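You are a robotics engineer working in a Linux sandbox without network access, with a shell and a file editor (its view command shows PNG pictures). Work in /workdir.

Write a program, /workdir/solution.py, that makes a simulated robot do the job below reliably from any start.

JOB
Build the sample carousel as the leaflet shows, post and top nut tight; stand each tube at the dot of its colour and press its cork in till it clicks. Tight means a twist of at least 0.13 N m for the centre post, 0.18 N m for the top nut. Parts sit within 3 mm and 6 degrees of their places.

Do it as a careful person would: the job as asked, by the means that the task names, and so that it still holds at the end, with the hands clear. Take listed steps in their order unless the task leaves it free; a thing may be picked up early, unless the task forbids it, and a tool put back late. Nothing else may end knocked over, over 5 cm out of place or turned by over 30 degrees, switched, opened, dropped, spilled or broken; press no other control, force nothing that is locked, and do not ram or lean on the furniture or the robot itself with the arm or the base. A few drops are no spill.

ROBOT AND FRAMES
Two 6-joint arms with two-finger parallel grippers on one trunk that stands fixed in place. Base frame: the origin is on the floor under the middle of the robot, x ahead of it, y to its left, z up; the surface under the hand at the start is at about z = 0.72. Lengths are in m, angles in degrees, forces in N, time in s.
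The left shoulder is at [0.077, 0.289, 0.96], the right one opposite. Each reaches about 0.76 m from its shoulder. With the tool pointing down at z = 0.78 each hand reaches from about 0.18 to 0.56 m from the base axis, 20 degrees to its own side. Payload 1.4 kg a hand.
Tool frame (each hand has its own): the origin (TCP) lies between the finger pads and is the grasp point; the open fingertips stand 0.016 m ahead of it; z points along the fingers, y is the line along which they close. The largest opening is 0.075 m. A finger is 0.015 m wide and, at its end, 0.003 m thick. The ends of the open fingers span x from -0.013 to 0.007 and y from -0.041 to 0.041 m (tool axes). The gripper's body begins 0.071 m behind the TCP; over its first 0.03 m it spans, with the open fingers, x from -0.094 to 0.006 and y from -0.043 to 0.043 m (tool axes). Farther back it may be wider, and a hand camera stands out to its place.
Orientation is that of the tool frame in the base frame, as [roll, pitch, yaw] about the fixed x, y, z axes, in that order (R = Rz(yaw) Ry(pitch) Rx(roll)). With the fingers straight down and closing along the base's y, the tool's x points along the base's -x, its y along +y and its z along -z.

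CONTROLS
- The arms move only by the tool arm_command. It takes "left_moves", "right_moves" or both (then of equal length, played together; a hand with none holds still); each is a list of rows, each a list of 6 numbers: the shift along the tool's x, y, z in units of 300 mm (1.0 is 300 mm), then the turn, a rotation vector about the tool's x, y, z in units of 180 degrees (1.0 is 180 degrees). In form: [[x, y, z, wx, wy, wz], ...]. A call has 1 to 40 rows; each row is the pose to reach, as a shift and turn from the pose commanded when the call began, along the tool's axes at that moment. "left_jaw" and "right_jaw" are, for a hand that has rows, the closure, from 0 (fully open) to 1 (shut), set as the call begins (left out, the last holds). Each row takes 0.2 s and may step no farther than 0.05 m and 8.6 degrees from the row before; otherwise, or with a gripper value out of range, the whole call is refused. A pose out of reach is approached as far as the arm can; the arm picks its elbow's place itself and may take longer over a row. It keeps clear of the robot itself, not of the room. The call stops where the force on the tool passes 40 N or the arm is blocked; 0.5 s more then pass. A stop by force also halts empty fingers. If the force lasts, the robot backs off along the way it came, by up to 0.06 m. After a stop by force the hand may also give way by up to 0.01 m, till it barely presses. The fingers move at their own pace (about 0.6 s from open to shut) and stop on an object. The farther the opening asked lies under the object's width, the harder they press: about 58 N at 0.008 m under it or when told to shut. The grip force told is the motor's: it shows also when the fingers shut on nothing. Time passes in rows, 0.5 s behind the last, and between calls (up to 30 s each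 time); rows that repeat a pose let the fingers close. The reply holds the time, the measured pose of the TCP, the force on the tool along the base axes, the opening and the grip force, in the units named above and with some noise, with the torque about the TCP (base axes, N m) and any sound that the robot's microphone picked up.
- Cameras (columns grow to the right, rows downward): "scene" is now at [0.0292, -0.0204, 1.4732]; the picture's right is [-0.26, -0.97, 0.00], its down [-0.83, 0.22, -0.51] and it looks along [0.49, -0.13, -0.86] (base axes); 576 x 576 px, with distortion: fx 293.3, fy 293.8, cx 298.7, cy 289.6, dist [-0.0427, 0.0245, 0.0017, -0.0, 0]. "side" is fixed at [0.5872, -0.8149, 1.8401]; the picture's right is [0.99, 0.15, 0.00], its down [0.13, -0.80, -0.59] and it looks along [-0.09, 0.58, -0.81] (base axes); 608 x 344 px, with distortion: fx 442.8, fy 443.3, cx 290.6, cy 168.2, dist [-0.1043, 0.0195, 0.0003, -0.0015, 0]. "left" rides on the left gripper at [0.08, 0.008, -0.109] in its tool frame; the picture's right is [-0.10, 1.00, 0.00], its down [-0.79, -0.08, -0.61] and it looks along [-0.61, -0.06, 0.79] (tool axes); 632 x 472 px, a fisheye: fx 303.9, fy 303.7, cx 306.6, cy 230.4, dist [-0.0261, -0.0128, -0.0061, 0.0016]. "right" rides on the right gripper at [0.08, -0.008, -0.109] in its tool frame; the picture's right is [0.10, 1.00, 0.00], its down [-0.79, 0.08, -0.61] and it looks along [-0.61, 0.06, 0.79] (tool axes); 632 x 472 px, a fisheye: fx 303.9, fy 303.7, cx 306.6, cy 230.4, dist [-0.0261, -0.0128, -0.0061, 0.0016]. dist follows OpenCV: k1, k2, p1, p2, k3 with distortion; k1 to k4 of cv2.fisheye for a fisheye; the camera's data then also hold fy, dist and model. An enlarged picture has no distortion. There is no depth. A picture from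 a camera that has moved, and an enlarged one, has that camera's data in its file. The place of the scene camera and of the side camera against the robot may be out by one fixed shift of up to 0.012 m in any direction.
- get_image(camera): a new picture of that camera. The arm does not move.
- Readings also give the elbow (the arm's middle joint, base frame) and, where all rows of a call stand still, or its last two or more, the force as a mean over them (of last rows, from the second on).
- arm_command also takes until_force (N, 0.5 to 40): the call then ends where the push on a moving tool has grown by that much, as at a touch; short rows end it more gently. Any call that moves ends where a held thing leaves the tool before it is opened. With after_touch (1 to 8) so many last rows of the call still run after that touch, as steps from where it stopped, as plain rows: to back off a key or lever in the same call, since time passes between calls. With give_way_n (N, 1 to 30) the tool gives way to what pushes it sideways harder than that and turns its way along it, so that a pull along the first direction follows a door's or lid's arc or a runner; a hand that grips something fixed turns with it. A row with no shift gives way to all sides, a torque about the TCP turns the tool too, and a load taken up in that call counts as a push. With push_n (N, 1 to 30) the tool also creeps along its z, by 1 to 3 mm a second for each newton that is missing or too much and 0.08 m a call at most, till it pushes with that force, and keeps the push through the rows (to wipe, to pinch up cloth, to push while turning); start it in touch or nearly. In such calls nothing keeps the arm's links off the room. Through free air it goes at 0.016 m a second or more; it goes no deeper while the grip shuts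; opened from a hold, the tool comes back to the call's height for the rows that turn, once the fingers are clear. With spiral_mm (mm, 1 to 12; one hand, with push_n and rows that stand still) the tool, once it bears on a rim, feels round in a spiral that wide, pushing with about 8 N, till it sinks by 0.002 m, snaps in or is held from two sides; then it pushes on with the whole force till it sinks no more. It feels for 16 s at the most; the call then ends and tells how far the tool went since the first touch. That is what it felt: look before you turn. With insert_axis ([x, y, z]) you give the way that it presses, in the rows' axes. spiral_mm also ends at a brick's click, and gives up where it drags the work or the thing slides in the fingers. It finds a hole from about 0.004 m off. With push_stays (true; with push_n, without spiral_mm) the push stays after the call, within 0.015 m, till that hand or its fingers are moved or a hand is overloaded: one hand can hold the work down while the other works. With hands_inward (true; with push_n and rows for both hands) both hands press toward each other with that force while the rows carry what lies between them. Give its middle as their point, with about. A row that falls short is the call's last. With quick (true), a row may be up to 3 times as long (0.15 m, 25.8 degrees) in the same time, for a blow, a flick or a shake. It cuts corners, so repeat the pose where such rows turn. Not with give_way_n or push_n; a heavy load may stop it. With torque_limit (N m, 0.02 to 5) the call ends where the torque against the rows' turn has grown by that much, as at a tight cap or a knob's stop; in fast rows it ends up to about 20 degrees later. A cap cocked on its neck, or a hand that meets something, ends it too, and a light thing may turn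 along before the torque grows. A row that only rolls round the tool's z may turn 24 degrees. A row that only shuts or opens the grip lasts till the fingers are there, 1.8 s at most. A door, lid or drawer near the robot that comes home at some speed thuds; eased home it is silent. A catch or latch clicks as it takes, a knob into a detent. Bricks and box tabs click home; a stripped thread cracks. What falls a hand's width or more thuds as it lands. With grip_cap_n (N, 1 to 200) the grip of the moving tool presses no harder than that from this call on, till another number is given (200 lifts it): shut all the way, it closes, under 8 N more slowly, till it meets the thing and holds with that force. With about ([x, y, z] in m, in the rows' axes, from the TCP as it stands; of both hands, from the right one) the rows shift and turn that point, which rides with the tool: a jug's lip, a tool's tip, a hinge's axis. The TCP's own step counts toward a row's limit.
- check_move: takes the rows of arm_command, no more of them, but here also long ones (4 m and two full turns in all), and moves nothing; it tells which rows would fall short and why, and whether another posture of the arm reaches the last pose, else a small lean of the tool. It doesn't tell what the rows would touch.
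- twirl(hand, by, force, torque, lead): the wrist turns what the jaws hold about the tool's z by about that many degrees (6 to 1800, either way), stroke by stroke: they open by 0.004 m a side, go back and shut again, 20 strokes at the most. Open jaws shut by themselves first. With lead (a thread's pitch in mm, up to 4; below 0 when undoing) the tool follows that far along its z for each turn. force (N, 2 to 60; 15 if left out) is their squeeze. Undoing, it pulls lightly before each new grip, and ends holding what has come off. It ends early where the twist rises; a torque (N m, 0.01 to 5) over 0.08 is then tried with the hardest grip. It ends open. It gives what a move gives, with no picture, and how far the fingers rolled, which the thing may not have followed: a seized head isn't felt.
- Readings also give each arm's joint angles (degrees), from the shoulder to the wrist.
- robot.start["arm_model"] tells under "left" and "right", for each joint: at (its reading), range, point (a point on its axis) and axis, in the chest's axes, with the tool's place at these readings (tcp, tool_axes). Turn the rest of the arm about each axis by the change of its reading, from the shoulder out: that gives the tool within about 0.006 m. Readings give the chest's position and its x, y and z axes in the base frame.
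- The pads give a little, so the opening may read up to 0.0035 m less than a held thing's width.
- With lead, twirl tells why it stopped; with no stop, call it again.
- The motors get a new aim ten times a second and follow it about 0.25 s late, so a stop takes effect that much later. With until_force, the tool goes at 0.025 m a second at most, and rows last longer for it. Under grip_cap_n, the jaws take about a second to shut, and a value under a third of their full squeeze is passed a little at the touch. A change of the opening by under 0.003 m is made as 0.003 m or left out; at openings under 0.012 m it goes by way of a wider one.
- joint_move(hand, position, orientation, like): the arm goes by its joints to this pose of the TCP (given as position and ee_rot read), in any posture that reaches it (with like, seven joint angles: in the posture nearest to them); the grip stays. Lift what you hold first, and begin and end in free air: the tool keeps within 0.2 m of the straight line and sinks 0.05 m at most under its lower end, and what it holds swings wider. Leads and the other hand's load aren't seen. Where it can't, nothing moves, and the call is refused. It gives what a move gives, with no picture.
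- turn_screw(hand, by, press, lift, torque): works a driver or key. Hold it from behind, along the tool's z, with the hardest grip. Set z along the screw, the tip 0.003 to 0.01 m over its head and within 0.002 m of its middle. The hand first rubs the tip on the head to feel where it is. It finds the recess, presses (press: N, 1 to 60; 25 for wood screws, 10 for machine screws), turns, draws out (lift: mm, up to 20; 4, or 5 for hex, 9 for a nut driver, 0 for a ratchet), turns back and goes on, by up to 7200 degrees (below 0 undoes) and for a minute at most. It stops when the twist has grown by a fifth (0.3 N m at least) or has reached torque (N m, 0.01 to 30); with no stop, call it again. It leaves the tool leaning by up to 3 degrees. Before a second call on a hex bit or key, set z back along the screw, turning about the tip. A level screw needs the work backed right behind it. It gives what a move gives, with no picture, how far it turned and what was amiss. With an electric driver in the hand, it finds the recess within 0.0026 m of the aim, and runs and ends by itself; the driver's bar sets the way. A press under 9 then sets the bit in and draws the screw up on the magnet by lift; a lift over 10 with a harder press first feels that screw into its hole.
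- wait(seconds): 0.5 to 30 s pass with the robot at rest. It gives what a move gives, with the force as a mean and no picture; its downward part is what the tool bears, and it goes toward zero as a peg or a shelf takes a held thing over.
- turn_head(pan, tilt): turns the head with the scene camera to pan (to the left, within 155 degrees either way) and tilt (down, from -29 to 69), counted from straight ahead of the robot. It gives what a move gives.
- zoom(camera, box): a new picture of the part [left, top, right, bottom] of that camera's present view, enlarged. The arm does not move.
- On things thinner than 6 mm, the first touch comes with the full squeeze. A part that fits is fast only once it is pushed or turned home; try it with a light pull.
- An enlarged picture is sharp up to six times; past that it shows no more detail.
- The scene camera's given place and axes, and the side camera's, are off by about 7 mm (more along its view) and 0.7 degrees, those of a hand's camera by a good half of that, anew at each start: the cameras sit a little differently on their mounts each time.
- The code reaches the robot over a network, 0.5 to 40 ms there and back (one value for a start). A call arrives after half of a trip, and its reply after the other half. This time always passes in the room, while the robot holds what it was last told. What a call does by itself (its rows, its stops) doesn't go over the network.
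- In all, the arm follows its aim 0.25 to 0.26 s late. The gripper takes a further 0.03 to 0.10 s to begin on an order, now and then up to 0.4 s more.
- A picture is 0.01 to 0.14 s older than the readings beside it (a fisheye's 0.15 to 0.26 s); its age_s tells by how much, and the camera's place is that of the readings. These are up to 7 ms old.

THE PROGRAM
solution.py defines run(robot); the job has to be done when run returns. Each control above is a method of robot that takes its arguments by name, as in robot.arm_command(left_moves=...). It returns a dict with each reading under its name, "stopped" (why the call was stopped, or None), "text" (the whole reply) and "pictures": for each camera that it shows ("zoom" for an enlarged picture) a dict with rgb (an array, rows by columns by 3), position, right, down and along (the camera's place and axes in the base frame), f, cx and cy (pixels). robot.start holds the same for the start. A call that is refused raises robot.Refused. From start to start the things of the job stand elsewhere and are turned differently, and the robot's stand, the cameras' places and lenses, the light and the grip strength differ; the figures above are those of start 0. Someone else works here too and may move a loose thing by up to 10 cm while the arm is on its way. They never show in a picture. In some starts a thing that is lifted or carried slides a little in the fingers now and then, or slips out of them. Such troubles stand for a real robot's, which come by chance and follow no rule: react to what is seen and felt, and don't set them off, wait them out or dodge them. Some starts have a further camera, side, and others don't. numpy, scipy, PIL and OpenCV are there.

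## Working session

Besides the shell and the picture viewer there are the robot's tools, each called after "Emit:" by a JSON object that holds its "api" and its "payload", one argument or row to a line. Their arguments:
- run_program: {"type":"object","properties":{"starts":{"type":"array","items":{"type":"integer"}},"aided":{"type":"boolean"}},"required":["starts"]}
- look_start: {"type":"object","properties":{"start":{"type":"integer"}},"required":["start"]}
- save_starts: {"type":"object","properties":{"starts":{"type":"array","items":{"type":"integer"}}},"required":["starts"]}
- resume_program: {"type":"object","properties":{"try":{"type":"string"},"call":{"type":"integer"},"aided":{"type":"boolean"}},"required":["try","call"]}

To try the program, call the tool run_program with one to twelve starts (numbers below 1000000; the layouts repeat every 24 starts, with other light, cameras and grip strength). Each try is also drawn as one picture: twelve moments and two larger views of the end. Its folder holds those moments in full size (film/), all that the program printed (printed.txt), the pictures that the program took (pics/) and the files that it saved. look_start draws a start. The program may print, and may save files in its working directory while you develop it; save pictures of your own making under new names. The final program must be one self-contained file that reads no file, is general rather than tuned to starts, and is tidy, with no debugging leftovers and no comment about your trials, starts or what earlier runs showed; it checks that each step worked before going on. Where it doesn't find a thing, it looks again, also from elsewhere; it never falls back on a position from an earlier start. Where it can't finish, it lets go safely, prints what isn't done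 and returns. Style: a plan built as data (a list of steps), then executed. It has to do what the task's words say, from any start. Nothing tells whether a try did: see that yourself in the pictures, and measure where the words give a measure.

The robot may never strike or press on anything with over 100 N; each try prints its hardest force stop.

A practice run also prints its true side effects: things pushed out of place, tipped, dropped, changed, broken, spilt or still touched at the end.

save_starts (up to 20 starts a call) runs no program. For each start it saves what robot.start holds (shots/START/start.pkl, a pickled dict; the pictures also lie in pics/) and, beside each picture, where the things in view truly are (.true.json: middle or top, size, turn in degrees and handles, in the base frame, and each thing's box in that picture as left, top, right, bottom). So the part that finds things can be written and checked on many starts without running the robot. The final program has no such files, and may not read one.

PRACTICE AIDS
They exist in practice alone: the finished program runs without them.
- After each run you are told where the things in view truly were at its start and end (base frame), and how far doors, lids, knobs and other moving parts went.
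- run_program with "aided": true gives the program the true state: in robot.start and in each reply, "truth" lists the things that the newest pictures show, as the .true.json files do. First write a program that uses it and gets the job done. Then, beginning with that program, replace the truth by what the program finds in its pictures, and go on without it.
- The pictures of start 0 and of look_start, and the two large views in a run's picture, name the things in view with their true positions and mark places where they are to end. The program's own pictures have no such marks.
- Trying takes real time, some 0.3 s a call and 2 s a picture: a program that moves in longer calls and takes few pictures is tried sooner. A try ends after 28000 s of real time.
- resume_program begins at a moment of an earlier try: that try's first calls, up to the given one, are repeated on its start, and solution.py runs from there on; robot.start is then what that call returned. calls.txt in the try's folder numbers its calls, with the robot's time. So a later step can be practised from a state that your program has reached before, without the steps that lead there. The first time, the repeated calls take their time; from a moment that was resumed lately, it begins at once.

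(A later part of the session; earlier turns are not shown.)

```bash
cd /workdir; cat src/45_survey.py src/50_looking.py
```

```text
# ---------------------------------------------------------------------------
# Finding the loose parts by colour and outline in several views
# ---------------------------------------------------------------------------

@dataclass(frozen=True)
class Kind:
    """How a part looks. tint: logs of its brightness, red over green and yellow over blue, against the table's."""

    shape: Shape
    tint: tuple
    core: tuple  # radius, foot and top of the region that shows this tint
    count: int = 1
    spread: float = 0.04
    shading: float = 0.5

    @property
    def middle(self):
        return (self.core[1] + self.core[2]) / 2

    def core_points(self):
        radius, foot, top = self.core
        return np.concatenate([ring(radius, z, 8) for z in np.linspace(foot, top, 3)])

    def likeness(self, tints):
        strength = length(self.tint[1:])
        a, b = unit(self.tint[1:])
        scales = np.array([[1 / self.shading, 0, 0], np.r_[0, a, b] / (self.spread + 0.3 * strength),
                           np.r_[0, -b, a] / (self.spread + 0.08 * strength)], np.float32)
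        return np.exp(-0.5 * (((tints - np.float32(self.tint)) @ scales.T) ** 2).sum(-1))


LABELS = {"green": (-0.7, -0.3, 0.28), "yellow": (-0.35, 0.2, 1.07), "red": (-0.9, 0.85, 0.48),
          "purple": (-0.35, 0.3, -0.39), "orange": (-0.5, 0.55, 1.0), "blue": (-0.55, -0.35, -0.66),
          "pink": (-0.2, 0.45, 0.04)}
KINDS = {"disc": Kind(DISC, (0.19, 0.18, 0.34), (0.03, 0.004, 0.006)),
         **{f"{colour} tube": Kind(TUBE, tint, (0.008, 0.033, 0.055), shading=0.75) for colour, tint in LABELS.items()},
         "post": Kind(POST, (-0.1, 0.2, 0.75), (0.007, 0.008, 0.044)),
         "nut": Kind(NUT, (-0.6, 0.27, 0.24), (0.009, 0.016, 0.03)),
         "cork": Kind(CORK, (-0.05, 0.27, 0.45), (0.01, 0.016, 0.024), 7)}
BARE_TABLE = Kind(None, (0, 0.01, 0.02), None, spread=0.1)


def resting_poses(kind, place, step=None):
    """The ways in which a part may stand at a place; with a step in degrees, also those in which it may lie there."""
    if kind.shape is DISC:
        return [frame(about(UP, yaw), place) for yaw in np.arange(0, 360 / 7, 360 / 7 / 12)]
    poses = [frame(p=place)]
    for yaw in range(0, 360, step) if step else ():
        R = about(UP, yaw) @ about([0, 1, 0], 90)
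        poses.append(frame(R, place + kind.shape.radius * UP - R[:, 2] * kind.middle))
    return poses


def doubt_at_rest(shape, pose):
    """How far a part that rests on the table or in the rack may be from its supposed pose."""
    if pose[2, 2] > 0.9:
        return [0.01, 0.01, 0.002 if shape is TUBE else 0.001, 0.003, 0.003, 0.1 if shape in (BASE, DISC) else 1e-6]
    return [0.001, 0.01, 0.01, 0.2, 0.003, 1e-6]


def not_racked(things):
    """The things that cannot be standing in the rack."""
    return [thing for thing in things if thing.shape is not TUBE or not thing.upright]


class Survey:
    """Wide views of the table from several places."""

    def __init__(self, views, base):
        self.plan = Plan(base[:2, 3] - [0.36, 0.5], base[:2, 3] + [0.45, 0.56], 0.003)
        for view in views:
            self.mask(view)
        cells = self.plan.points(TABLE)
        distance = np.linalg.norm(cells - base[:3, 3], axis=2)
        bare = (distance > 0.105) & (distance < 0.17) & ((cells - base[:3, 3]) @ base[:3, 3] < -0.02)
        for _ in range(2):
            self.views, self.tints = [], []
            for view in views:
                self.add(view, cells[bare][::3])
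            bare = (self.likeness(BARE_TABLE, cells) > 0.45) & (distance < 0.4)

    @staticmethod
    def mask(view):
        """Marks the gripper and the dark corners of the lens as blind."""
        pixels = np.moveaxis(np.mgrid[2:view.size[0]:4, 2:view.size[1]:4], 0, -1)
        off_centre = np.linalg.norm(pixels - view.centre, axis=2) > 0.97 * view.focal[0]
        covered = gripper_hides(view, carry(view.camera, view.rays(pixels.reshape(-1, 2))), 0.003)
        view.blind = cv2.resize((off_centre | covered.reshape(off_centre.shape)).T.astype(np.float32), tuple(view.size))

    def add(self, view, bare_points):
        """Takes in a view, its colours measured against those of the bare table."""
        pixels = view.project(bare_points)
        pixels = pixels[view.shows(pixels, 3)]
        if len(pixels) >= 50:
            logs = np.log(view.smooth(0.8) + 8)
            red, green, blue = np.moveaxis(logs - np.median(sample(logs, pixels), axis=0), 2, 0)
            self.tints.append(np.dstack([(red + green + blue) / 3, red - green, (red + green) / 2 - blue]))
            self.views.append(view)

    def likenesses(self, kind, points):
        """Per view, how much the points look like a kind of part, and whether it shows them."""
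        pixels = [view.project(points).astype(np.float32) for view in self.views]
        shown = np.array([view.shows(at, 2) for view, at in zip(self.views, pixels)])
        return np.array([kind.likeness(sample(tints, at)) for tints, at in zip(self.tints, pixels)]) * shown, shown

    def likeness(self, kind, points):
        likenesses, shown = self.likenesses(kind, points)
        return likenesses.sum(0) / (shown.sum(0) + 0.7)

    def heights(self, things, margin):
        """For each cell of the plan, the top of the table or of the highest of the things there."""
        heights = np.full(self.plan.xy.shape[:2], TABLE)
        for x, y, radius, top in (post for thing in things for post in thing.posts()):
            heights = np.maximum(heights, top * (np.linalg.norm(self.plan.xy - [x, y], axis=2) < radius + margin))
        return heights

    def under(self, things, margin):
        return self.heights(things, margin) > TABLE

    def candidates(self, kind, level, height, others):
        """Free places on a level over which, at a height, something has the colour of a kind of part."""
        likeness = self.likeness(kind, self.plan.points(level + height)).astype(np.float32)
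        likeness[self.heights(others, 0.002) != level] = 0
        inner, outer = (cv2.GaussianBlur(likeness, (0, 0), size * kind.shape.radius / self.plan.cell)
                        for size in (0.5, 1.5))
        cells = peaks(inner - 0.8 * outer, 6, 0.02)[:4 + 2 * kind.count]
        return [self.plan.place(cell, level) for cell in cells]

    def nearest(self, place):
        """The four views that show a place best."""
        return sorted(self.views, key=lambda view: (not view.shows(view.project(place), 20),
                                                    length(view.camera[:3, 3] - place)))[:4]

    def judge(self, kind, poses, others):
        """A mark for a part near one of several poses at one place, and its best pose there."""
        place = poses[0][:3, 3]
        nearest = self.nearest(place)
        radius = 0.022 if poses[0][2, 2] < 0.5 else 0.007 if kind.shape.height < 0.05 else 0.009
        pose = max((search(kind.shape, pose, nearest, radius, others) for pose in poses), key=lambda result: result[1])[0]
        pose = fit(kind.shape, pose, nearest, doubt_at_rest(kind.shape, pose), others, (0.003, 0.0015))[0]
        edges = search(kind.shape, pose, nearest, 0.0008, others)[1]
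        pose[2, 3] = max(pose[2, 3], place[2])
        return edges * math.sqrt(self.likeness(kind, carry(pose, kind.core_points())).mean()), pose

    def trials(self, kind, may_lie, others):
        """For each place at which a kind of part may be, its poses there. One that may lie may be on the carousel, too."""
        if kind.shape is DISC:  # its rim tells its middle better than its colour does
            for place in self.candidates(kind, TABLE, kind.middle, others):
                yield resting_poses(kind, search(DISC, frame(p=place), self.nearest(place), 0.04, others)[0][:3, 3])
            return
        for level in [TABLE] + [thing.posts()[0][3] for thing in others if may_lie and thing.shape in (BASE, DISC)]:
            for place in self.candidates(kind, level, kind.middle, others):
                yield resting_poses(kind, place)
            for place in self.candidates(kind, level, kind.shape.radius, others) if may_lie else ():
                yield resting_poses(kind, place, 12)[1:]

    def options(self, name, may_lie, others):
        """Marks and things for the places at which a kind of part may be, and is borne by what is under it."""
        kind, heights = KINDS[name], self.heights(others, -0.01).T.astype(np.float32)
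        for poses in self.trials(kind, may_lie, others):
            mark, pose = self.judge(kind, poses, others)
            thing = Thing(name, kind.shape, pose)
            if sample(heights, (carry(pose, kind.middle * UP)[:2] - self.plan.low) / self.plan.cell) > thing.bottom - 0.01:
                yield mark, thing

    def find(self, wanted, others, may_lie, trust):
        """The wanted parts, so many of each kind, with their marks; the best mark, times trust, wins each place."""
        options = [option for name in wanted if wanted[name] for option in self.options(name, name in may_lie, others)]
        found, taken = [], list(others)
        for mark, thing in sorted(options, key=lambda option: -option[0] * trust(option[1])):
            if sum(other.kind == thing.kind for other, _ in found) < wanted[thing.kind]:
                if mark > 0.04 and not any(map(thing.overlaps, taken)):
                    found.append((thing, mark))
                    taken.append(thing)
        return found

    def table_yaw(self):
        """The direction across the longest straight edge of the bare table."""
        slopes = np.dstack(np.gradient(self.likeness(BARE_TABLE, self.plan.points(TABLE)))).reshape(-1, 2)

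        def sharpness(yaw):
            across = toward(yaw)[:2]
            lines = (self.plan.xy @ across).ravel() / (3 * self.plan.cell)
            return np.square(np.bincount((lines - lines.min()).astype(int), slopes @ across)).sum()

        return max(range(-90, 90), key=sharpness)

    def bare(self, things):
        """Places between the parts at which the table is bare or has only a part on it."""
        bare = (self.likeness(BARE_TABLE, self.plan.points(TABLE)) > 0.3) | self.under(not_racked(things), 0.015)
        cells = cv2.erode(bare.astype(np.uint8), cv2.getStructuringElement(cv2.MORPH_ELLIPSE, (17, 17)))[::3, ::3] > 0
        places, directions = self.plan.xy[::3, ::3][cells], ring(1.0, 0, 36)[:, :2]
        extent = np.max([directions @ thing.place[:2] for thing in things], axis=0)
        return places[(places @ directions.T < extent).all(1)]

    def clutter(self, things):
        """Upright cylinders (x, y, radius, top) over what else stands between the parts, such as the rack."""
        likenesses, shown = self.likenesses(BARE_TABLE, self.plan.points(TABLE))
        taken = (likenesses.max(0) < 0.1) & (shown.sum(0) >= 2)
        distances = [np.linalg.norm(self.plan.xy - thing.place[:2], axis=2) for thing in things]
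        taken &= (np.min(distances, axis=0) < 0.14) & ~self.under(not_racked(things), 0.006)
        cells = cv2.erode(taken.astype(np.uint8), np.ones((7, 7), np.uint8))[::3, ::3] > 0
        places = self.plan.xy[::3, ::3][cells]
        return np.c_[places, np.full(len(places), 0.014), np.full(len(places), TABLE + 0.032)]


# ---------------------------------------------------------------------------
# Getting to know the table
# ---------------------------------------------------------------------------

# x, y (to the hand's own side), z, azimuth (likewise) and lean of the tool for the wide views
LOOKOUTS = ((0.27, 0.26, 1.0, 0, 6), (0.36, 0.26, 1.04, 0, 18), (0.42, 0.21, 1.04, -30, 12),
            (0.42, 0.11, 1.05, 10, 22), (0.31, 0.08, 1.0, 0, 6))


def lookouts(world, hand, aside=0.0):
    """Takes the hand to each of the lookouts that it can reach, shifted outward by `aside`."""
    for x, y, z, azimuth, lean in LOOKOUTS:
        for more in (0, 4, 8, 12):
            pose = frame(tool_axes(azimuth * hand.sign, lean + more), [x, (y + aside) * hand.sign, z])
            if hand.slack(hand.posture(pose)) > 5 and world.way(hand, pose, FULL_OPENING):
                world.travel(hand, pose, FULL_OPENING)
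                yield
                break


def find_base(world):
    for hand in world.hands:
        pose = spot_base(hand.look())
        if pose is not None:
            return pose
    for hand in world.hands:
        for _ in lookouts(world, hand):
            pose = spot_base(hand.look())
            if pose is not None:
                return pose
    raise Trouble("the carousel's base is not to be seen")


def telling_viewpoint(world, hand, calibration):
    """The free viewpoint of the base that would improve the arm's calibration most."""
    target, options = calibration.base[:3, 3] + BASE_TOP * UP, []
    for turn, lean, roll, distance in itertools.product(range(-60, 61, 20), range(0, 51, 10), (-50, 0, 50),
                                                        (0.27, 0.32, 0.38)):
        pose = viewpoint(hand, target, tool_axes(hand.bearing(target) + turn, lean, roll), distance, 14)
        if length(pose[:2, 3]) < length(target[:2]) - 0.03 and pose[2, 3] > world.floor + 0.03:
            read = hand.to_read(pose)
            if hand.slack(hand.joints(read)) > 9:
                options.append((calibration.news(hand, read), pose))
    for _, pose in sorted(options, key=lambda option: -option[0]):
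        if world.clearance(hand, [pose], FULL_OPENING) > 0.005 and world.way(hand, pose, FULL_OPENING):
            return pose
    raise Trouble(f"the {hand.side} hand finds no place from which to look at the base")


def calibrate(world):
    """Calibrates both arms on the base and takes the wide views."""
    calibration, views = Calibration(world.hands, find_base(world)), []

    def measure(hand, margin):
        view = hand.look(BASE.hull(calibration.base, margin))
        sighting = sight_base(view)
        if sighting is not None:
            calibration.add(hand, view.read, sighting)
        return sighting is not None

    for hand in world.hands:
        seen = 0
        for attempt in range(12):
            world.travel(hand, telling_viewpoint(world, hand, calibration), FULL_OPENING)
            seen += measure(hand, 0.005 if seen > 1 else 0.02 + 0.005 * attempt)
            if seen == 7:
                break
        else:
            raise Trouble(f"the {hand.side} camera does not see the base well")
        own = []
        for _ in lookouts(world, hand):
            own.append(hand.look())
            if own[-1].shows(own[-1].project(ring(DOT_CIRCLE, BASE_TOP, 7, calibration.base[:3, 3]))).all():
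                measure(hand, 0.005)
        locate_fingers(hand, own)
        views += [(hand, view) for view in own]
    for hand, view in views:
        hand.locate(view)
    world.things.append(Thing("base", BASE, calibration.base, placed=True))
    return [view for _, view in views]


def take_stock(world, views):
    """Finds all loose parts in the wide views. Those that have not moved keep their closer measured poses."""
    survey = Survey(views, world.get("base").pose)
    known = [thing for thing in world.things if thing.examined and not thing.placed]
    built = [thing for thing in world.things
             if thing.placed or thing in known and thing.upright and thing.place[2] > TABLE + 0.008]
    wanted = {name: kind.count - sum(thing.kind == name for thing in built) for name, kind in KINDS.items()}
    world.things = list(built)
    for thing, _ in survey.find(wanted, built, world.may_lie, world.trust):
        same = [old for old in known if old.kind == thing.kind and length(old.place - thing.place) < 0.008]
        world.things.append(same[0] if same else thing)
    world.clutter = survey.clutter(world.things)
    world.fence(survey.table_yaw())
    world.bare = np.r_[world.bare, survey.bare(world.things)]


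def get_to_know(world):
    take_stock(world, calibrate(world))


def vantages(world, target):
    """Takes a hand to one good view of a point after the other."""
    for turns in ((0, -20, 20), (45, 65), (-45, -65)):
        for hand in sorted(world.hands, key=lambda hand: length(hand.root - target)):
            for lean, turn, distance in itertools.product((15, 0, 30, 45, -15), turns, (0.28, 0.34, 0.4)):
                pose = viewpoint(hand, target, tool_axes(hand.bearing(target) + turn, lean), distance, 18)
                if hand.slack(hand.posture(pose)) > 6 and hand.snagged(pose) < 0.3:
                    if world.clearance(hand, [pose], FULL_OPENING) > 0.01 and world.way(hand, pose, FULL_OPENING):
                        world.travel(hand, pose, FULL_OPENING)
                        yield hand
                        break


def first_sight(hands, look):
    """What look tells for the first of the hands that sees what it looks for."""
    trouble = Trouble("no hand gets a free view")
    for hand in hands:
        try:
            return look(hand)
        except Unseen as unseen:
            trouble = unseen
    raise trouble


def recognise(world, thing, guesses, hand):
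    """Looks for a resting part near the guessed poses. Notes where it is, and tells its pose as this hand sees it."""
    shape, others, doubt = thing.shape, world.resting(thing), partial(doubt_at_rest, thing.shape)
    for radius in (0.012, 0.025):
        view = hand.look(np.concatenate([shape.hull(guess, radius) for guess in guesses]))
        pose, share = sight(shape, guesses, view, radius, doubt, others)
        if share > shape.least_share:
            if abs(pose[2, 2]) < 0.5:
                pose = right_way_round(shape, pose, KINDS[thing.kind].middle, view, doubt, others)
            like = max(guesses, key=lambda guess: guess[:3, 2] @ pose[:3, 2])
            thing.pose, thing.examined = shifted(pose, (like[2, 3] - pose[2, 3]) * UP), True
            return pose
    world.miss(thing)
    raise Unseen(thing)


def examine(world, thing):
    """A closer look at a part that may lie: the wide views do not tell its ends apart."""
    kind = KINDS[thing.kind]
    middle = carry(thing.pose, kind.middle * UP)
    guesses = [thing.pose] + resting_poses(kind, np.r_[middle[:2], thing.bottom], 10)
    first_sight(itertools.islice(vantages(world, middle), 3), partial(recognise, world, thing, guesses))


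def in_the_way(world, hand, view, *ignore):
    """The things that may hide others in a view."""
    held = [Thing(hand.load.kind, hand.load.shape, view.tool @ hand.load_pose)] if hand.load else []
    return world.resting(*ignore) + held


def by_colour(base, view, others):
    """Of the base's seven poses that look alike but for the dots' colours, the one that the view shows."""
    dots = carry(base, ring(DOT_CIRCLE, BASE_TOP, 7))
    pixels = view.project(dots)
    shown = view.shows(pixels, 4) & ~gripper_hides(view, dots)
    for other in others:
        shown &= ~other.shape.hides(other.pose, dots, view.camera[:3, 3], 0.003)
    hues = hue_saturation(sample(view.smooth(3), pixels))[0]
    misses = [np.abs(wrap(hues - np.roll(list(HUES.values()), step)))[shown].clip(0, 40).sum() + 25 * bool(step)
              for step in range(7)]
    return base @ frame(about(UP, np.argmin(misses) * 360 / 7))


def carousel(world, shapes=(BASE, DISC)):
    """The parts of these shapes that are in place, and their common shape."""
    fixed = [thing for thing in world.things if thing.placed and thing.shape in shapes]
    return fixed, Stack([(thing.shape, inverse(fixed[0].pose) @ thing.pose) for thing in fixed])


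def move_carousel(world, pose):
    """Notes a new pose of the base; all that is built so far goes with it."""
    before = world.get("base").pose
    turn = about(UP, heading(pose[:3, 0]) - heading(before[:3, 0]))
    for thing in world.things:
        if thing.placed:
            thing.pose = shifted(turned(thing.pose, turn, before[:3, 3]), pose[:3, 3] - before[:3, 3])


def see_carousel(world, hand, radius=0.008):
    """Measures where the carousel stands, and tells the view."""
    base = world.get("base")
    view = hand.look(np.concatenate([thing.shape.hull(thing.pose, radius / 2) for thing in world.things if thing.placed]))

    def match(shapes, yaws, heights, reach):
        fixed, stack = carousel(world, shapes)
        guesses = [base.pose @ frame(about(UP, yaw), z * UP) for yaw in yaws for z in heights]
        others = in_the_way(world, hand, view, *fixed)
        return sight(stack, guesses, view, reach, lambda _: [0.005] * 3 + [0.004, 0.004, 0.1], others)[::-1]

    searches = [((BASE, DISC), [0], [0], radius),
                ((BASE, DISC, NUT), (0, -2, 2), (0, -0.002, 0.002, -0.004, 0.004), radius),
                ((BASE, DISC), range(-24, 25, 4), [0], radius),
                ((BASE, DISC), range(-24, 25, 6), [0], 2.5 * radius)]
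    share, pose = best_of(itertools.starmap(match, searches), 0.5)
    if share < (0.34 if gap(pose, base.pose)[1] < 6 else 0.45):
        raise Unseen(base)
    move_carousel(world, pose)
    move_carousel(world, by_colour(base.pose, view, in_the_way(world, hand, view, base)))
    return view


def look_again(world, aside):
    """Finds the carousel and the loose parts anew."""
    world.floor = OVER_ALL
    views = [hand.look() for hand in world.hands for _ in lookouts(world, hand, aside)]
    base = world.get("base")
    move_carousel(world, search(carousel(world)[1], base.pose, views, 0.11)[0])
    first_sight(vantages(world, base.place + 0.04 * UP), partial(see_carousel, world, radius=0.014))
    take_stock(world, views)
```

```bash
cd /workdir; cat src/60_handling.py
```

```text
# ---------------------------------------------------------------------------
# Choosing grips
# ---------------------------------------------------------------------------

LEANS = (0, 8, 16, 24, 32, 40, 48, 52, 56, 60, 64, 68, 72, 76, 84, 92, 100, 110, 120,
         -8, -16, -24, -32, -40, -44, -52, -60, -68, -76, -84, -92, -100, -110, -120)
WORKING_LEANS = (0, 8, 16, 24, 32, 40)
GOOD_HOLD = 15


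@dataclass(frozen=True)
class Grip:
    """A point of the pads, `ahead` of the TCP, meets the part's axis at `height`, where the part is `width` wide.

    The fingers come to it with `play` between them, and need so much `room` around them.
    """

    height: float
    ahead: float
    width: float
    force: float
    play: float = 0.011
    room: float = 0.003

    @property
    def opening(self):
        return self.width + self.play

    def pose(self, part, azimuth, lean):
        """The tool's pose on a part; azimuth and lean count in the part's frame."""
        axes = tool_axes(azimuth, lean)
        return part @ frame(axes, self.height * UP - self.ahead * axes[:, 2])


GRIPS = {POST: Grip(0.040, 0.009, 0.022, 40), DISC: Grip(0.015, 0.009, 0.0225, 40), NUT: Grip(0.0235, 0.005, 0.030, 34),
         TUBE: Grip(0.079, 0.009, 0.025, 45), CORK: Grip(0.019, 0.005, 0.030, 40)}
SPARE_GRIPS = {POST: [{}, {"height": 0.01}, {"height": 0.07, "width": 0.006, "force": 55}],
               TUBE: [{"height": height} for height in (0.087, 0.068, 0.048, 0.028, 0.01)]}


@dataclass(frozen=True)
class Hold:
    hand: Hand
    lean: float
    azimuth: float
    mark: float


def comfort(world, hand, thing, pose, lift=0.0):
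    """A mark for a tool pose on a part, from the room around it and in the joints; -inf if it will not do."""
    if pose[2, 2] > -0.2 or hand.slack(hand.joints(pose)) < -5:
        return -math.inf
    poses = [pose, shifted(pose, max(lift, thing.headroom) * UP)]
    postures = [hand.posture(at) for at in poses]
    slack = min(map(hand.slack, postures))
    room = world.clearance(hand, poses, thing.grip.opening, [thing], postures=postures) if slack > 4 else 0.0
    if room < thing.grip.room:
        return -math.inf
    joints = postures[0]
    wrist_play = math.exp(-((180 - joints[1:4].sum()) / 8) ** 2)  # a wrist that hangs straight down is loose
    return (min(room, 0.012) * 1000 + min(slack, 15) / 2 - abs(joints[5]) / 30 + 12 * (-pose[2, 2] - 1)
            - 3 * wrist_play - 10 * hand.snagged(pose))


def best_hold(world, hand, thing, pose, lean, lift=0.0):
    """The best way for a hand to hold a part that is at a pose, with a given lean."""
    azimuths = heading(-pose[2]) + np.arange(0, 360, 10)
    marks = [comfort(world, hand, thing, thing.grip.pose(pose, azimuth, lean), lift) for azimuth in azimuths]
    return Hold(hand, lean, azimuths[np.argmax(marks)], max(marks))


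class Station:
    """A pose at which a part is taken or left."""

    def __init__(self, world, thing, pose, leans=LEANS, lift=0.0):
        self.world, self.pose, self.leans = world, pose, leans
        self.hold = lru_cache(None)(lambda hand, lean: best_hold(world, hand, thing, pose, lean, lift))

    def link(self, other):
        """A good hold here that also serves at the other station, with the worse of both marks."""
        best = Hold(None, 0, 0, -math.inf)
        for lean, hand in itertools.product(self.leans, self.world.hands):
            if best.mark < GOOD_HOLD and lean in other.leans:
                hold = self.hold(hand, lean)
                if hold.mark > best.mark and other.hold(hand, lean).mark > best.mark:
                    best = replace(hold, mark=min(hold.mark, other.hold(hand, lean).mark))
        return best


def free_spots(world, thing):
    """Places on the bare table with room for the part, the roomiest first."""
    points = np.c_[world.bare, np.full(len(world.bare), TABLE + 0.02)]
    room = world.apart(np.c_[points, np.zeros(len(points))], [thing]) - thing.shape.radius
    spots = []
    for i in np.argsort(-room):
        if room[i] > 0.014 and all(length(points[i] - spot) > 0.03 for spot in spots):
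            spots.append(points[i])
    return [np.r_[spot[:2], TABLE] for spot in spots]


def next_move(world, thing, seat):
    """How to take a part, and to which station: its seat, else one from which it gets there in two or three, else None."""
    here = Station(world, thing, thing.pose)
    direct = here.link(seat)
    if direct.mark > 4:
        return direct, seat
    kind, spots = KINDS[thing.kind], free_spots(world, thing)
    standing = [Station(world, thing, resting_poses(kind, spot)[0]) for spot in spots]

    def onward(start):
        marks = ((min(start.link(then).mark, seat.link(then).mark), then) for then in standing if seat.link(then).hand)
        return best_of(marks, 9)

    lying = (Station(world, thing, pose) for spot in spots[:9] for pose in resting_poses(kind, spot, 30)[1:]
             if world.apart(thing.balls(pose), [thing]).min() > 0.015)

    def options():
        yield direct.mark + 3, seat
        yield onward(here)
        for via in standing[:9] if thing.upright else lying:
            if here.link(via).hand:
                yield min(here.link(via).mark, onward(via)[0]) - 2, via

    station = best_of(options(), min(4.0, here.link(here).mark - 2))[1]
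    return station and here.link(station), station


# ---------------------------------------------------------------------------
# Taking a part, and putting it down
# ---------------------------------------------------------------------------

def load_pose(hand):
    return hand.pose @ hand.load_pose


def lean_on_load(hand):
    return math.degrees(math.atan2(-hand.load_pose[0, 2], -hand.load_pose[2, 2]))


def carrying(hand, goal, azimuth):
    """The tool's pose in which the load has its foot at the goal and stands along its axis."""
    axes = tool_axes(azimuth, lean_on_load(hand))
    axes = aligning(axes @ hand.load_pose[:3, 2], UP) @ axes
    return goal @ frame(axes, -axes @ hand.load_pose[:3, 3])


def see_load(hand):
    """Measures how the load sits in the fingers, where it may have slid or swung."""
    shape, held = hand.load.shape, hand.load_pose
    view = hand.look(np.r_[shape.hull(load_pose(hand), 0.006), shape.hull(shifted(load_pose(hand), -0.015 * UP))])
    if not hand.holds:
        raise Trouble(f"the {hand.load.kind} has slipped out of the fingers")
    down, pivot = -view.tool[2, :3] * [1, 0, 1], hand.load.grip.ahead * UP
    guesses = [view.tool @ turned(shifted(held, slide * down), about([0, 1, 0], swing), pivot)
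               for swing in (0, -7, 7, -14, 14) for slide in (0, -0.004, 0.004, 0.008, 0.012, 0.016, 0.02)]
    doubt = [0.002] * 3 + [0.03, 0.03, 0.05 if shape is DISC else 1e-6]
    pose, share = sight(shape, guesses, view, 0.004, lambda _: doubt)
    if share < 0.45:
        middle = carry(pose, shape.height / 2 * UP)
        away = unit(middle - view.camera[:3, 3])
        guesses = [shifted(turned(pose, about(view.tool[:3, 1], swing), middle), depth * away)
                   for swing in range(-4, 5, 2) for depth in np.arange(-0.008, 0.009, 0.002)]
        pose, share = sight(shape, [pose] + guesses, view, 0.003, lambda _: doubt)
    if share < shape.least_share:
        raise Unseen(hand.load)
    hand.load_pose = inverse(view.tool) @ pose


def reach_down(hand, pose):
    """Lowers the open fingers from over a part to their grip on it."""
    hand.anchor()
    hand.follow([shifted(pose, (hand.pose[2, 3] - pose[2, 3] - 0.008) * UP), shifted(pose, 0.006 * UP)])
    if gap(hand.pose, hand.goal)[0] > 0.011:
        raise Trouble(f"something holds the {hand.side} hand back")
    hand.slide(pose, 0.003)
    hand.settle(pose, 0.0015)


def close_on(hand, thing):
    hand.jaws(0, grip_cap_n=thing.grip.force)
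    if not -0.004 < hand.opening - thing.grip.width < 0.002:
        raise Trouble(f"the fingers missed the {thing.kind}")


def let_go(hand):
    """Opens the fingers and takes them straight up off the part."""
    thing, hand.load = hand.load, None
    hand.jaws(thing.grip.opening)
    hand.rise(thing.headroom)


def lift_clear(world, hand, least=0.0):
    """Raises the hand straight up until its load is clear of what it stood in; else leaves the load there."""
    def room(height):
        return world.apart(hand.load.balls(shifted(load_pose(hand), height * UP))).min()

    start, thing = hand.pose, hand.load
    with suppress(Stopped):
        hand.rise(next((height for height in np.arange(least, 0.1, 0.01) if room(height - 0.012) > 0.003), 0.1))
    if room(0) < 0.001:
        if hand.holds:
            hand.slide(start, 0.005)
        thing.pose = load_pose(hand)
        let_go(hand)
        raise Trouble(f"the {thing.kind} does not come free")


def hover(world, thing, hold):
    """Takes the open fingers over a part."""
    pose = thing.grip.pose(thing.pose, hold.azimuth, hold.lean)
    world.travel(hold.hand, shifted(pose, thing.headroom * UP), thing.grip.opening)


def grasp(world, thing, hold, seen):
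    """Closes the hovering hand on a part that it has seen at a pose."""
    hand = hold.hand
    try:
        reach_down(hand, thing.grip.pose(seen, hold.azimuth, hold.lean))
        close_on(hand, thing)
    except Trouble:
        world.miss(thing)
        raise
    hand.load, hand.load_pose, hand.clicked = thing, inverse(hand.pose) @ seen, False


def pick(world, thing, hold):
    """Takes a part and lifts it; False if a closer look shows that the hold does not serve."""
    hand = hold.hand
    hover(world, thing, hold)
    seen = recognise(world, thing, [thing.pose], hand)
    pose = thing.grip.pose(thing.pose, hold.azimuth, hold.lean)
    if gap(hand.pose, pose)[1] > 25 or comfort(world, hand, thing, pose) == -math.inf:
        return False
    grasp(world, thing, hold, seen)
    lift_clear(world, hand, 0.04)
    see_load(hand)
    lift_clear(world, hand)
    return True


def put_down(world, hand, goal, azimuth):
    """Leaves the load on the table."""
    world.travel(hand, shifted(carrying(hand, goal, azimuth), 0.03 * UP))
    with suppress(Unseen):
        see_load(hand)
    pose = carrying(hand, goal, azimuth)
    hand.slide(shifted(pose, 0.01 * UP))
    hand.anchor()
    hand.follow([pose], 4.5, 0.004)
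    hand.follow([shifted(pose, (hand.pose[2, 3] - pose[2, 3]) * UP)], 1)
    left = load_pose(hand)
    hand.load.pose = frame(aligning(left[:3, 2], goal[:3, 2]) @ left[:3, :3], np.r_[left[:2, 3], goal[2, 3]])
    let_go(hand)


def set_aside(world, hand):
    """Puts the load down wherever there is room, standing if that can be."""
    lift_clear(world, hand, 0.01)
    thing = hand.load
    poses = [pose for spot in free_spots(world, thing)[:10] for pose in resting_poses(KINDS[thing.kind], spot, 45)]
    options = [(best_hold(world, hand, thing, pose, lean_on_load(hand)), pose) for pose in poses]
    for hold, pose in sorted(options, key=lambda option: -option[0].mark - 20 * option[1][2, 2])[:5]:
        if world.way(hand, shifted(carrying(hand, pose, hold.azimuth), 0.03 * UP), hand.opening):
            return put_down(world, hand, pose, hold.azimuth)
    raise Trouble(f"there is no room to put the {thing.kind} down")


def relay(world, thing, hold, station):
    if pick(world, thing, hold):
        put_down(world, hold.hand, station.pose, station.hold(hold.hand, hold.lean).azimuth)


def pull_out(world, thing):
    """Takes a lying part that is hemmed in wherever barely open fingers get at it, and puts it down in the open."""
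    def options():
        for changes in () if thing.upright else SPARE_GRIPS.get(thing.shape, [{}]):
            thing.spare_grip = replace(GRIPS[thing.shape], play=0.007, room=0.0005, **changes)
            here = Station(world, thing, thing.pose, [lean for lean in LEANS if 52 <= abs(lean) <= 100])
            yield here.link(here).mark, (here.link(here), thing.spare_grip)

    best = best_of(options(), GOOD_HOLD)[1]
    if best is None:
        world.miss(thing)
        raise Trouble(f"no grip takes the {thing.kind} toward its place")
    hold, thing.spare_grip = best
    if pick(world, thing, hold):
        set_aside(world, hold.hand)


def fetch(world, thing, seat):
    """Takes a part in a grip that serves at its seat, by way of other places if need be; tells the hold there."""
    if thing.kind in world.may_lie and not thing.examined:
        examine(world, thing)
    for _ in range(8):
        thing.spare_grip = None
        final = Station(world, thing, seat.pose(world), WORKING_LEANS, seat.lift)
        hold, station = next_move(world, thing, final)
        if station is None:
            pull_out(world, thing)
        elif station is not final:
            relay(world, thing, hold, station)
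        elif pick(world, thing, hold):
            return final.hold(hold.hand, hold.lean)
    raise Trouble(f"the {thing.kind} does not get to its place")


def hemmed_in(world, cork, pose):
    """Whether a cork at a pose would be hard to take once the tubes stand in the carousel."""
    later = copy.copy(world)
    later.things = [thing for thing in world.things if thing.shape is CORK]
    later.things.append(Thing("carousel", FINISHED_CAROUSEL, world.get("base").pose))
    station = Station(later, cork, pose)
    return station.link(station).mark < 6


def make_room(world):
    """Moves the corks that the finished carousel would hem in to roomier places."""
    for cork in world.loose("cork"):
        if hemmed_in(world, cork, cork.pose):
            here = Station(world, cork, cork.pose)
            stations = (Station(world, cork, resting_poses(KINDS["cork"], spot)[0]) for spot in free_spots(world, cork))
            _, station = best_of(((here.link(there).mark, there) for there in stations
                                  if not hemmed_in(world, cork, there.pose)), 9)
            if station:
                relay(world, cork, here.link(station), station)
```

```bash
cd /workdir; cat src/70_assembly.py src/80_plan.py
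```

```text
# ---------------------------------------------------------------------------
# Fitting the parts together
# ---------------------------------------------------------------------------

CENTRE = [np.zeros(3)]
PROBES = [CENTRE * 3] + [CENTRE + list(side * ring(radius, 0, 3)) for radius in (0.0015, 0.0027) for side in (1, -1)]
SCREW_PUSH = 12
CORK_PUSHES = (16, 20, 23, 26, 29, 32)


@dataclass(frozen=True)
class Seat:
    """Where a part belongs, in the base's frame.

    `catches` are the heights over the seat at which its foot has to find a hole or a stud, from the top down;
    `rest` is the most by which it may stay over the seat when it has found them all, and
    `skew` the most degrees by which it may be turned from one of the base's seven directions.
    """

    place: tuple
    catches: tuple
    rest: float
    skew: float = 180

    @property
    def lift(self):
        return self.catches[0] + 0.024

    def pose(self, world):
        return world.get("base").pose @ frame(p=self.place)

    def has(self, world, pose):
        offset = inverse(self.pose(world)) @ pose
        return (offset[2, 3] < self.rest and length(offset[:2, 3]) < 0.005
                and abs(wrap(heading(offset[:2, 0]), 360 / 7)) < self.skew)


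TUBES = [f"{colour} tube" for colour in COLOURS]
POCKETS = dict(zip(TUBES, ring(POCKET_CIRCLE, 0.01, 7)))
SEATS = {"post": Seat((0, 0, 0.0206), (0.0114,), 0.006),
         "disc": Seat((0, 0, 0.0706), (0.027,), 0.003, 2),
         "nut": Seat((0, 0, 0.0886), (0.009,), 0.007),
         **{tube: Seat(tuple(place), (0.0666, 0.01), 0.005) for tube, place in POCKETS.items()}}
CORK_SEATS = {tube: Seat(tuple(place + 0.083 * UP), (0.012,), 0.006) for tube, place in POCKETS.items()}


def see_on_carousel(world, hand, view, thing, guess, heights=(0.0,)):
    """The pose of a part, held or not, that is at one of several heights over a guess."""
    others = world.resting(thing) if thing is hand.load else in_the_way(world, hand, view, thing)
    doubt = [0.001, 0.001, 0.002, 0.015, 0.015, 0.05 if thing.shape is DISC else 1e-6]
    pose, share = sight(thing.shape, [shifted(guess, z * UP) for z in heights], view, 0.003, lambda _: doubt, others)
    if share < 0.25:
        raise Unseen(thing)
    return pose


def see_placed(world, thing, hand):
    view = see_carousel(world, hand)
    thing.pose = see_on_carousel(world, hand, view, thing, thing.pose, (0, -0.002, -0.004))


def work_in(hand, seat, azimuth, probes, rest, catch, guide):
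    """Takes the load's foot past a height over its seat at which it may catch, trying one offset after the other.

    A load that passes through a hole at the height `guide` is swung about it.
    """
    def go(height, push):
        foot = height * UP + correction
        axes = None if guide is None else aligning(UP, unit(guide * UP - foot))
        hand.follow([carrying(hand, seat @ frame(axes, foot), azimuth)], push, 0.004)
        return carry(inverse(seat), load_pose(hand)[:3, 3])

    correction = offset = np.zeros(3)
    for probe in probes:
        correction = ((correction + probe - offset) * [1, 1, 0]).clip(-0.004, 0.004)
        go(catch + 0.004, 0)
        offset = go(catch - 0.007, 2)
        if offset[2] < max(catch - 0.0045, rest):
            return True
        go(catch + 0.011, 0)
    return False


def holes_over_pockets(world, hand, seat, lift):
    """The best of the azimuths at which the held disc's holes are over the base's pockets."""
    azimuths = np.arange(7) * 360 / 7 - heading((inverse(seat) @ carrying(hand, seat, 0) @ hand.load_pose)[:3, 0])
    return max(azimuths, key=lambda azimuth: comfort(world, hand, hand.load, carrying(hand, seat, azimuth), lift))


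def feel_for(world, thing, seat):
    """Closes a hand on a part that should be in its seat, going by the carousel; tells the hand and its azimuth."""
    station = Station(world, thing, thing.pose, WORKING_LEANS)
    hold = station.link(station)
    if hold.hand is None:
        raise Trouble(f"no grip takes the {thing.kind} in its seat")
    hover(world, thing, hold)
    see_carousel(world, hold.hand)
    thing.pose = shifted(seat.pose(world), seat.rest / 2 * UP)
    grasp(world, thing, hold, thing.pose)
    thing.placed = True
    return hold.hand, hold.azimuth


def bring_home(world, thing, seat):
    """Gets a part into its seat; tells the hand, which still holds it, and its azimuth."""
    thing.spare_grip = None
    if seat.has(world, thing.pose):
        return feel_for(world, thing, seat)
    hold = fetch(world, thing, seat)
    hand, azimuth = hold.hand, hold.azimuth
    for probes in PROBES:
        if thing.shape is DISC:
            azimuth = holes_over_pockets(world, hand, seat.pose(world), seat.lift)
        world.travel(hand, shifted(carrying(hand, seat.pose(world), azimuth), seat.lift * UP))
        see_load(hand)
        see_carousel(world, hand)
        goal = seat.pose(world)
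        if thing.shape is DISC:
            azimuth -= wrap(heading((inverse(goal) @ carrying(hand, goal, azimuth) @ hand.load_pose)[:3, 0]), 360 / 7)
        hand.slide(shifted(carrying(hand, goal, azimuth), (seat.lift - 0.012) * UP), 0.005)
        hand.anchor()
        if all(work_in(hand, goal, azimuth, probes, seat.rest, catch, guide)
               for catch, guide in zip(seat.catches, (None,) + seat.catches)):
            hand.follow([carrying(hand, goal, azimuth)], 3, 0.005)
            pose = load_pose(hand)
            with suppress(Unseen):
                pose = see_on_carousel(world, hand, see_carousel(world, hand), thing, pose, (0, -0.004, 0.004, -0.008, 0.008))
            if seat.has(world, pose) or thing.shape is CORK and hand.clicked:
                thing.pose, thing.placed, hand.load_pose = pose, True, inverse(hand.pose) @ pose
                return hand, azimuth
        hand.follow([shifted(carrying(hand, goal, azimuth), seat.lift * UP)])
    raise Trouble(f"the {thing.kind} does not go in")


def set_in_place(world, kind):
    """Stands a part in its seat, lets go, and looks whether it sits there."""
    thing, seat = world.get(kind), SEATS[kind]
    for _ in range(3):
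        hands = vantages(world, carry(seat.pose(world), thing.shape.height / 2 * UP))
        if not thing.placed:
            hand, azimuth = bring_home(world, thing, seat)
            hand.follow([carrying(hand, frame(seat.pose(world)[:3, :3], thing.place), azimuth)], 0)
            let_go(hand)
            hands = itertools.chain([hand], hands)
        try:
            first_sight(hands, partial(see_placed, world, thing))
        except Unseen as unseen:
            thing.placed = unseen.thing is not thing
            raise
        thing.placed = seat.has(world, thing.pose)
        if thing.placed:
            if thing.shape is TUBE:  # its pocket tells its place better than its faint glass does
                thing.pose = seat.pose(world)
            return
    raise Trouble(f"the {kind} does not stay in its place")


def cork_for(world, seat):
    """The cork that is in a tube's mouth already, or else the farthest loose one."""
    corks = [thing for thing in world.things if thing.shape is CORK and seat.has(world, thing.pose)] or world.loose("cork")
    if not corks:
        raise Trouble("no further cork is to be seen")
    return max(corks, key=lambda cork: length(cork.place - world.get("base").place))


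def press_cork(world, tube):
    """Presses a cork into a tube, harder and harder until it clicks."""
    if tube in world.corked:
        return
    seat = CORK_SEATS[tube]
    hand, azimuth = bring_home(world, cork_for(world, seat), seat)
    pose = carrying(hand, seat.pose(world), azimuth)
    for push in CORK_PUSHES:
        if hand.holds and not hand.clicked:
            with suppress(Stopped):
                hand.follow([pose], push, 0.008)
                hand.pause()
    if hand.clicked:
        world.corked.add(tube)
        hand.load.pose = seat.pose(world)
    hand.follow([pose], 0)
    let_go(hand)
    if tube not in world.corked:
        raise Trouble(f"the cork of the {tube} does not click")


def longest_stroke(world, thing):
    """Hand and tool poses of the longest clockwise turn that a hand can give a standing part."""
    options = []
    for hand, lean in itertools.product(world.hands, WORKING_LEANS[1:]):
        azimuths = hand.bearing(thing.place) + np.arange(100, -101, -10)
        poses = [thing.grip.pose(frame(p=thing.place), azimuth, lean) for azimuth in azimuths]
        for good, run in itertools.groupby(poses, lambda pose: comfort(world, hand, thing, pose) > 5):
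            run = list(run)
            if good and len(run) > 3:
                options.append((10 * len(run) - 2 * lean, hand, [shifted(pose, -thing.place) for pose in run]))
    if not options:
        raise Trouble(f"no hand can turn the {thing.kind}")
    return max(options, key=lambda option: option[0])[1:]


def turn_once(hand, thing, arc, twist, met):
    """One stroke along the poses of an arc, pressing down so that the base stays.

    Counts on from `met` how often it meets the twist, and ends at the second time.
    """
    close_on(hand, thing)
    hand.follow(arc[:1], SCREW_PUSH)
    at = 0
    while at < len(arc) - 1 and met < 2:
        ahead = arc[at + 1:at + (2 if met else 4)]
        hand.follow(ahead, SCREW_PUSH, turn=5.1)
        at += len(ahead)
        met += int(hand.torque[2] > twist)
    hand.follow([arc[at]], 0)
    hand.jaws(thing.grip.opening)
    if met < 2:
        hand.follow(arc[at - 1::-1], step=0.03, turn=8.4)
    return met


def tighten(world, kind, twist):
    """Screws a part down in strokes until it sits on its seat and has twice resisted with more than the twist."""
    thing, seat = world.get(kind), SEATS[kind]
    met = 0
    for _ in range(14):
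        hand, arc = longest_stroke(world, thing)
        world.travel(hand, shifted(arc[0], thing.place + thing.headroom * UP), thing.grip.opening)
        see_placed(world, thing, hand)
        if met == 2 and thing.place[2] - seat.pose(world)[2, 3] < 0.001:
            return
        met %= 2
        poses = [shifted(pose, np.r_[seat.pose(world)[:2, 3], thing.place[2]]) for pose in arc]
        reach_down(hand, poses[0])
        for _ in range(4):
            if met < 2:
                met = turn_once(hand, thing, poses, twist, met)
        hand.rise(thing.headroom)
    raise Trouble(f"the {kind} does not get tight")


# ---------------------------------------------------------------------------
# The plan
# ---------------------------------------------------------------------------

PATIENCE = 8  # failures in a row


@dataclass(frozen=True)
class Step:
    """Steps of one stage may be done in any order."""

    stage: int
    text: str
    part: str
    action: callable
    onto: str = "base"


PLAN = [Step(0, "find the parts", "base", get_to_know),
        Step(1, "make room around the base", "cork", make_room),
        Step(2, "stand the post on the base's stud", "post", partial(set_in_place, kind="post")),
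        Step(3, "tighten the post", "post", partial(tighten, kind="post", twist=0.24)),
        Step(4, "slide the disc onto the post", "disc", partial(set_in_place, kind="disc")),
        Step(5, "set the top nut on the post", "nut", partial(set_in_place, kind="nut")),
        Step(6, "tighten the top nut", "nut", partial(tighten, kind="nut", twist=0.28)),
        *[Step(7, f"stand the {tube} at its dot", tube, partial(set_in_place, kind=tube)) for tube in TUBES],
        *[Step(8, f"press a cork into the {tube}", "cork", partial(press_cork, tube=tube), tube) for tube in TUBES]]


def next_step(world, steps, failures):
    """Of the earliest stage, the step with the nearest part and the farthest place, as the arm has the most room then.

    One that keeps failing lets the others go first.
    """
    def distance(kind):
        return min((length(thing.place - hand.root) for thing in world.things for hand in world.hands
                    if thing.kind == kind), default=0)

    return min(steps, key=lambda step: (step.stage, failures[step] // 2, distance(step.part), -distance(step.onto)))


def seat_under(world, hand):
    """The seat for the hand's load that this is in or over, or None."""
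    seats = CORK_SEATS.values() if hand.load.shape is CORK else [SEATS[hand.load.kind]]
    return next((seat for seat in seats if length((load_pose(hand) - seat.pose(world))[:2, 3]) < 0.015), None)


def give_up_load(world, hand):
    """A load that is in its seat stays there, any other goes onto the table.

    One that has left the fingers over its seat may have fallen into it; any other has to be searched for.
    """
    thing, seat = hand.load, seat_under(world, hand)
    if hand.holds and not (seat and seat.has(world, load_pose(hand))):
        set_aside(world, hand)
    elif seat:
        thing.pose = seat.pose(world)
    else:
        world.things.remove(thing)


def withdraw(world, hand):
    """Parks a hand, empty and open."""
    if hand.load is None and gap(hand.read, parking(hand))[0] < 0.02:
        return
    with suppress(Stopped):
        hand.pause()
    if hand.load and not hand.load.placed:
        give_up_load(world, hand)
    hand.load = None
    hand.jaws(max(hand.opening + 0.008, 0.036))
    hand.rise(max(0.0, OVER_ALL - hand.pose[2, 3]))
    world.park(hand)


def recover(world, step, attempt):
    """After a failed step: frees the hands and looks at the whole table again."""
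    world.may_lie.add(step.part)
    for hand in world.hands:
        withdraw(world, hand)
    if world.things:
        look_again(world, (0.0, 0.05, -0.04)[attempt % 3])


def execute(world, plan, troubles):
    """Works off a plan, and tells the steps that are not done."""
    steps, failures = list(plan), dict.fromkeys(plan, 0)
    step, in_a_row = None, 0
    while steps and in_a_row < PATIENCE:
        try:
            if in_a_row:
                recover(world, step, sum(failures.values()))
            step = next_step(world, steps, failures)
            step.action(world)
        except troubles as trouble:
            print(f"trouble with '{step.text}': {trouble}")
            failures[step] += 1
            in_a_row += 1
            for hand in world.hands:
                hand.snags.append(hand.goal)
        else:
            print("done:", step.text)
            steps.remove(step)
            in_a_row = 0
    return steps


def run(robot):
    world, troubles = World([Hand(robot, side) for side in ("left", "right")]), (Trouble, robot.Refused)
    undone = execute(world, PLAN, troubles)
    for hand in world.hands:
        try:
            withdraw(world, hand)
        except troubles as trouble:
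            print(f"the {hand.side} hand stays where it is: {trouble}")
    for step in undone:
        print("not done:", step.text)
```

```bash
cd /workdir; grep -n -i "trouble" runs/034_start129/printed.txt; grep -n -i -B12 -A14 "force" runs/034_start129/dev.log | head -90; cat dev/full.py
```

```text
2:trouble with 'press a cork into the yellow tube': no free way for the right hand
594-  [615] push 2 miss [-1.6 -0.2 -2.8] turn [ 0.   0.2 -0.2] Fz 1.0 Tz -0.06 w 24.1
595-  [616] push 3 miss [-0.8  0.4  0.1] turn [-0.   0.4 -0.1] Fz 3.2 Tz 0.02 w 24.1
596-  [618] fit STACK_match 0.67 at [353.7 153.3 718.2] moved [ 1.8 -0.7 -0.5  0.2 -0.1  0. ]
597-  [618] fit TUBE_on_ca 0.07 at [398.8 126.6 726.4] moved [-0.3  0.4 -2.4 -0.5 -0.8 -0. ]
598-  [619] push 0 miss [0.8 0.5 0.4] turn [-0.2  0.  -0. ] Fz 1.1 Tz 0.00 w 24.1
599- [619] let_go 
600-  [621] push 0 miss [ 0.1 -0.8 -4.3] turn [0.2 0.4 0. ] Fz -0.5 Tz 0.01 w 36.1
601-  [623] fit STACK_match 0.77 at [354.9 152.8 719.1] moved [-1.2  0.3  0.9 -0.   0.  -0. ]
602-  [623] fit TUBE_on_ca 0.36 at [399.6 126.3 728.9] moved [-0.7  0.  -0.8  0.9 -0.3  0. ]
603->> [623] done: stand the purple tube at its dot
604-== stande at its dot: call 623, t 1013, real 2365, cpu 100
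605- [623] pick orange tube at [270 585 720] axis [ 0. -0.  1.]: left lean 24 az 85 mark 15
606:  [624 arm_command] !! {'stopped': 'stopped in row 24 (left hand): the force on the tool passed its limit at 40 N (the readings are from after the stop); the commanded pose is now the measured one', 'stopped in row 24 (left hand)': 'the force on the tool passed its limit at 40 N (the readings are from after the stop); the commanded pose is now the measured one'}
607-== trouble: call 624, t 1020, real 2373, cpu 101
608:>> [624] trouble with 'stand the orange tube at its dot': the left hand: stopped in row 24 (left hand): the force on the tool passed its limit at 40 N (the readings are from after the stop); the commanded pose is now the measured one
609- [624] withdraw left 0.0361
610-  [627] push 0 miss [0. 0. 0.] turn [0. 0. 0.] Fz -0.2 Tz 0.00 w 44.1
611-  [629] moved left to [204 263 980] off 2.1 mm 0.7 deg F [ 1.  0. -0.] w 44.1 cpu 0.0
612- [629] withdraw right 0.0331
613- [629] look_again 
614-  [632] moved left to [ 270  310 1000] off 1.4 mm 0.3 deg F [-1. -1. -0.] w 75.0 cpu 0.0
615-  [635] moved left to [ 360  310 1040] off 2.3 mm 0.3 deg F [-2.  0. -2.] w 75.0 cpu 0.0
616-  [638] moved left to [ 420  260 1040] off 1.9 mm 0.7 deg F [-0.  0.  0.] w 75.0 cpu 0.0
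617-  [641] moved left to [ 420  160 1050] off 1.4 mm 0.8 deg F [-1.  1. -1.] w 75.0 cpu 0.0
618-  [644] moved left to [ 310  130 1000] off 2.8 mm 0.5 deg F [ 1. -1.  1.] w 75.0 cpu 0.0
619-  [647] moved left to [204 263 980] off 1.6 mm 0.6 deg F [ 1. -1.  0.] w 75.0 cpu 0.0
620-  [649] moved right to [ 420 -160 1050] off 2.0 mm 0.4 deg F [-2. -1. -1.] w 75.0 cpu 0.0
621-  [652] moved right to [ 310 -130 1000] off 2.0 mm 0.6 deg F [-1. -1. -1.] w 75.0 cpu 0.0
622-  [655] moved right to [ 210 -260  985] off 2.9 mm 0.3 deg F [1. 0. 0.] w 75.0 cpu 0.0
def logged(name,describe,owner=None):
    f=getattr(owner,name) if owner else globals()[name]
    def g(*a,**k):
        say(' [%d] %s %s'%(SPY.n,name,describe(*a,**k))); return f(*a,**k)
    if owner: setattr(owner,name,g)
    else: globals()[name]=g
mm=lambda p:(np.asarray(p)*1e3).round().astype(int)
logged('pick',lambda W,t,h:'%s at %s axis %s: %s lean %d az %d mark %.0f'%(t.kind,mm(t.place),t.pose[:3,2].round(2),h.hand.side,h.lean,h.azimuth,h.mark))
logged('put_down',lambda W,h,goal,az:'at %s axis %s az %d'%(mm(goal[:3,3]),goal[:3,2].round(2),az))
logged('work_in',lambda h,seat,az,probes,rest,catch,guide=None:'catch %.4f az %.0f'%(catch,az))
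logged('turn_once',lambda h,t,arc,tw,met:'%s %d met %d'%(h.side,len(arc),met))
logged('look_again',lambda W,a:''); logged('withdraw',lambda W,h:h.side+' %.4f'%h.opening); logged('set_aside',lambda W,h:''); logged('let_go',lambda h:''); logged('examine',lambda W,t:'')
_move=World.move
def move(self,hand,goal,opening=None):
    t0=time.process_time(); _move(self,hand,goal,opening); say('  [%d] moved %s to %s off %.1f mm %.1f deg F %s w %.1f cpu %.1f'%(SPY.n,hand.side,mm(goal[:3,3]),gap(hand.pose,goal)[0]*1e3,gap(hand.pose,goal)[1],hand.force.round(),hand.opening*1e3,time.process_time()-t0))
World.move=move
_close=close_on
def close_on(h,t):
    try: _close(h,t)
    finally: say('  [%d] closed w %.1f g %.0f'%(SPY.n,h.opening*1e3,h.reply[h.side+'_grasp_force']))
_find=Survey.find
def find(self,wanted,others,may_lie,misses):
    r=_find(self,wanted,others,may_lie,misses); say('  found',', '.join('%s %d %s%s'%(t.kind[:3],m*100,mm(t.place[:2]),'' if t.upright else ' lying') for t,m in r)); return r
Survey.find=find
_stock=take_stock
def take_stock(W,views):
    os.makedirs('sv',exist_ok=True); dump(dict(cal=[(h.side,r,s) for h,r,s in CAL.sightings] if 'CAL' in globals() else None,start=SPY.start,views=views,base=W.get('base').pose,things=W.things,misses=W.misses,may_lie=W.may_lie),'sv/%04d.pkl'%SPY.n); _stock(W,views)
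_print=print
def print(*a,**k):
    if 'file' not in k:
        _print('>> [%d]'%SPY.n,*a,file=LOG)
        if a[0]=='done:': return
        SAID.append(0)
        if len(SAID)>5 and a[0]!='left:': return
        a=[str(x)[-110:] for x in a]
    _print(*a,**k)
SAID=[]
def run(robot):
    W,todo=begin(robot)
    try:
        left=[s.text for s in PLAN] if todo is None else list(todo)
        def saving(s):
            def act(W):
                save(W,s.text[:5]+s.text[-12:],list(left))
                try: s.action(W)
                except Trouble: save(W,'trouble',list(left)); raise
                left.remove(s.text)
            return replace(s,action=act)
        plan=[saving(s) for s in PLAN if s.text in left]
        if todo is not None and 'trouble' in open('/workdir/dev/resume.txt').read(): recover(W,plan[0],1)
        undone=execute(W,plan,(Trouble,robot.Refused))
        for h in W.hands: withdraw(W,h)
        save(W,'end',[]); print('left:',len(undone))
    except Exception:
        traceback.print_exc(file=LOG); print('left:','crash',traceback.format_exc())
```

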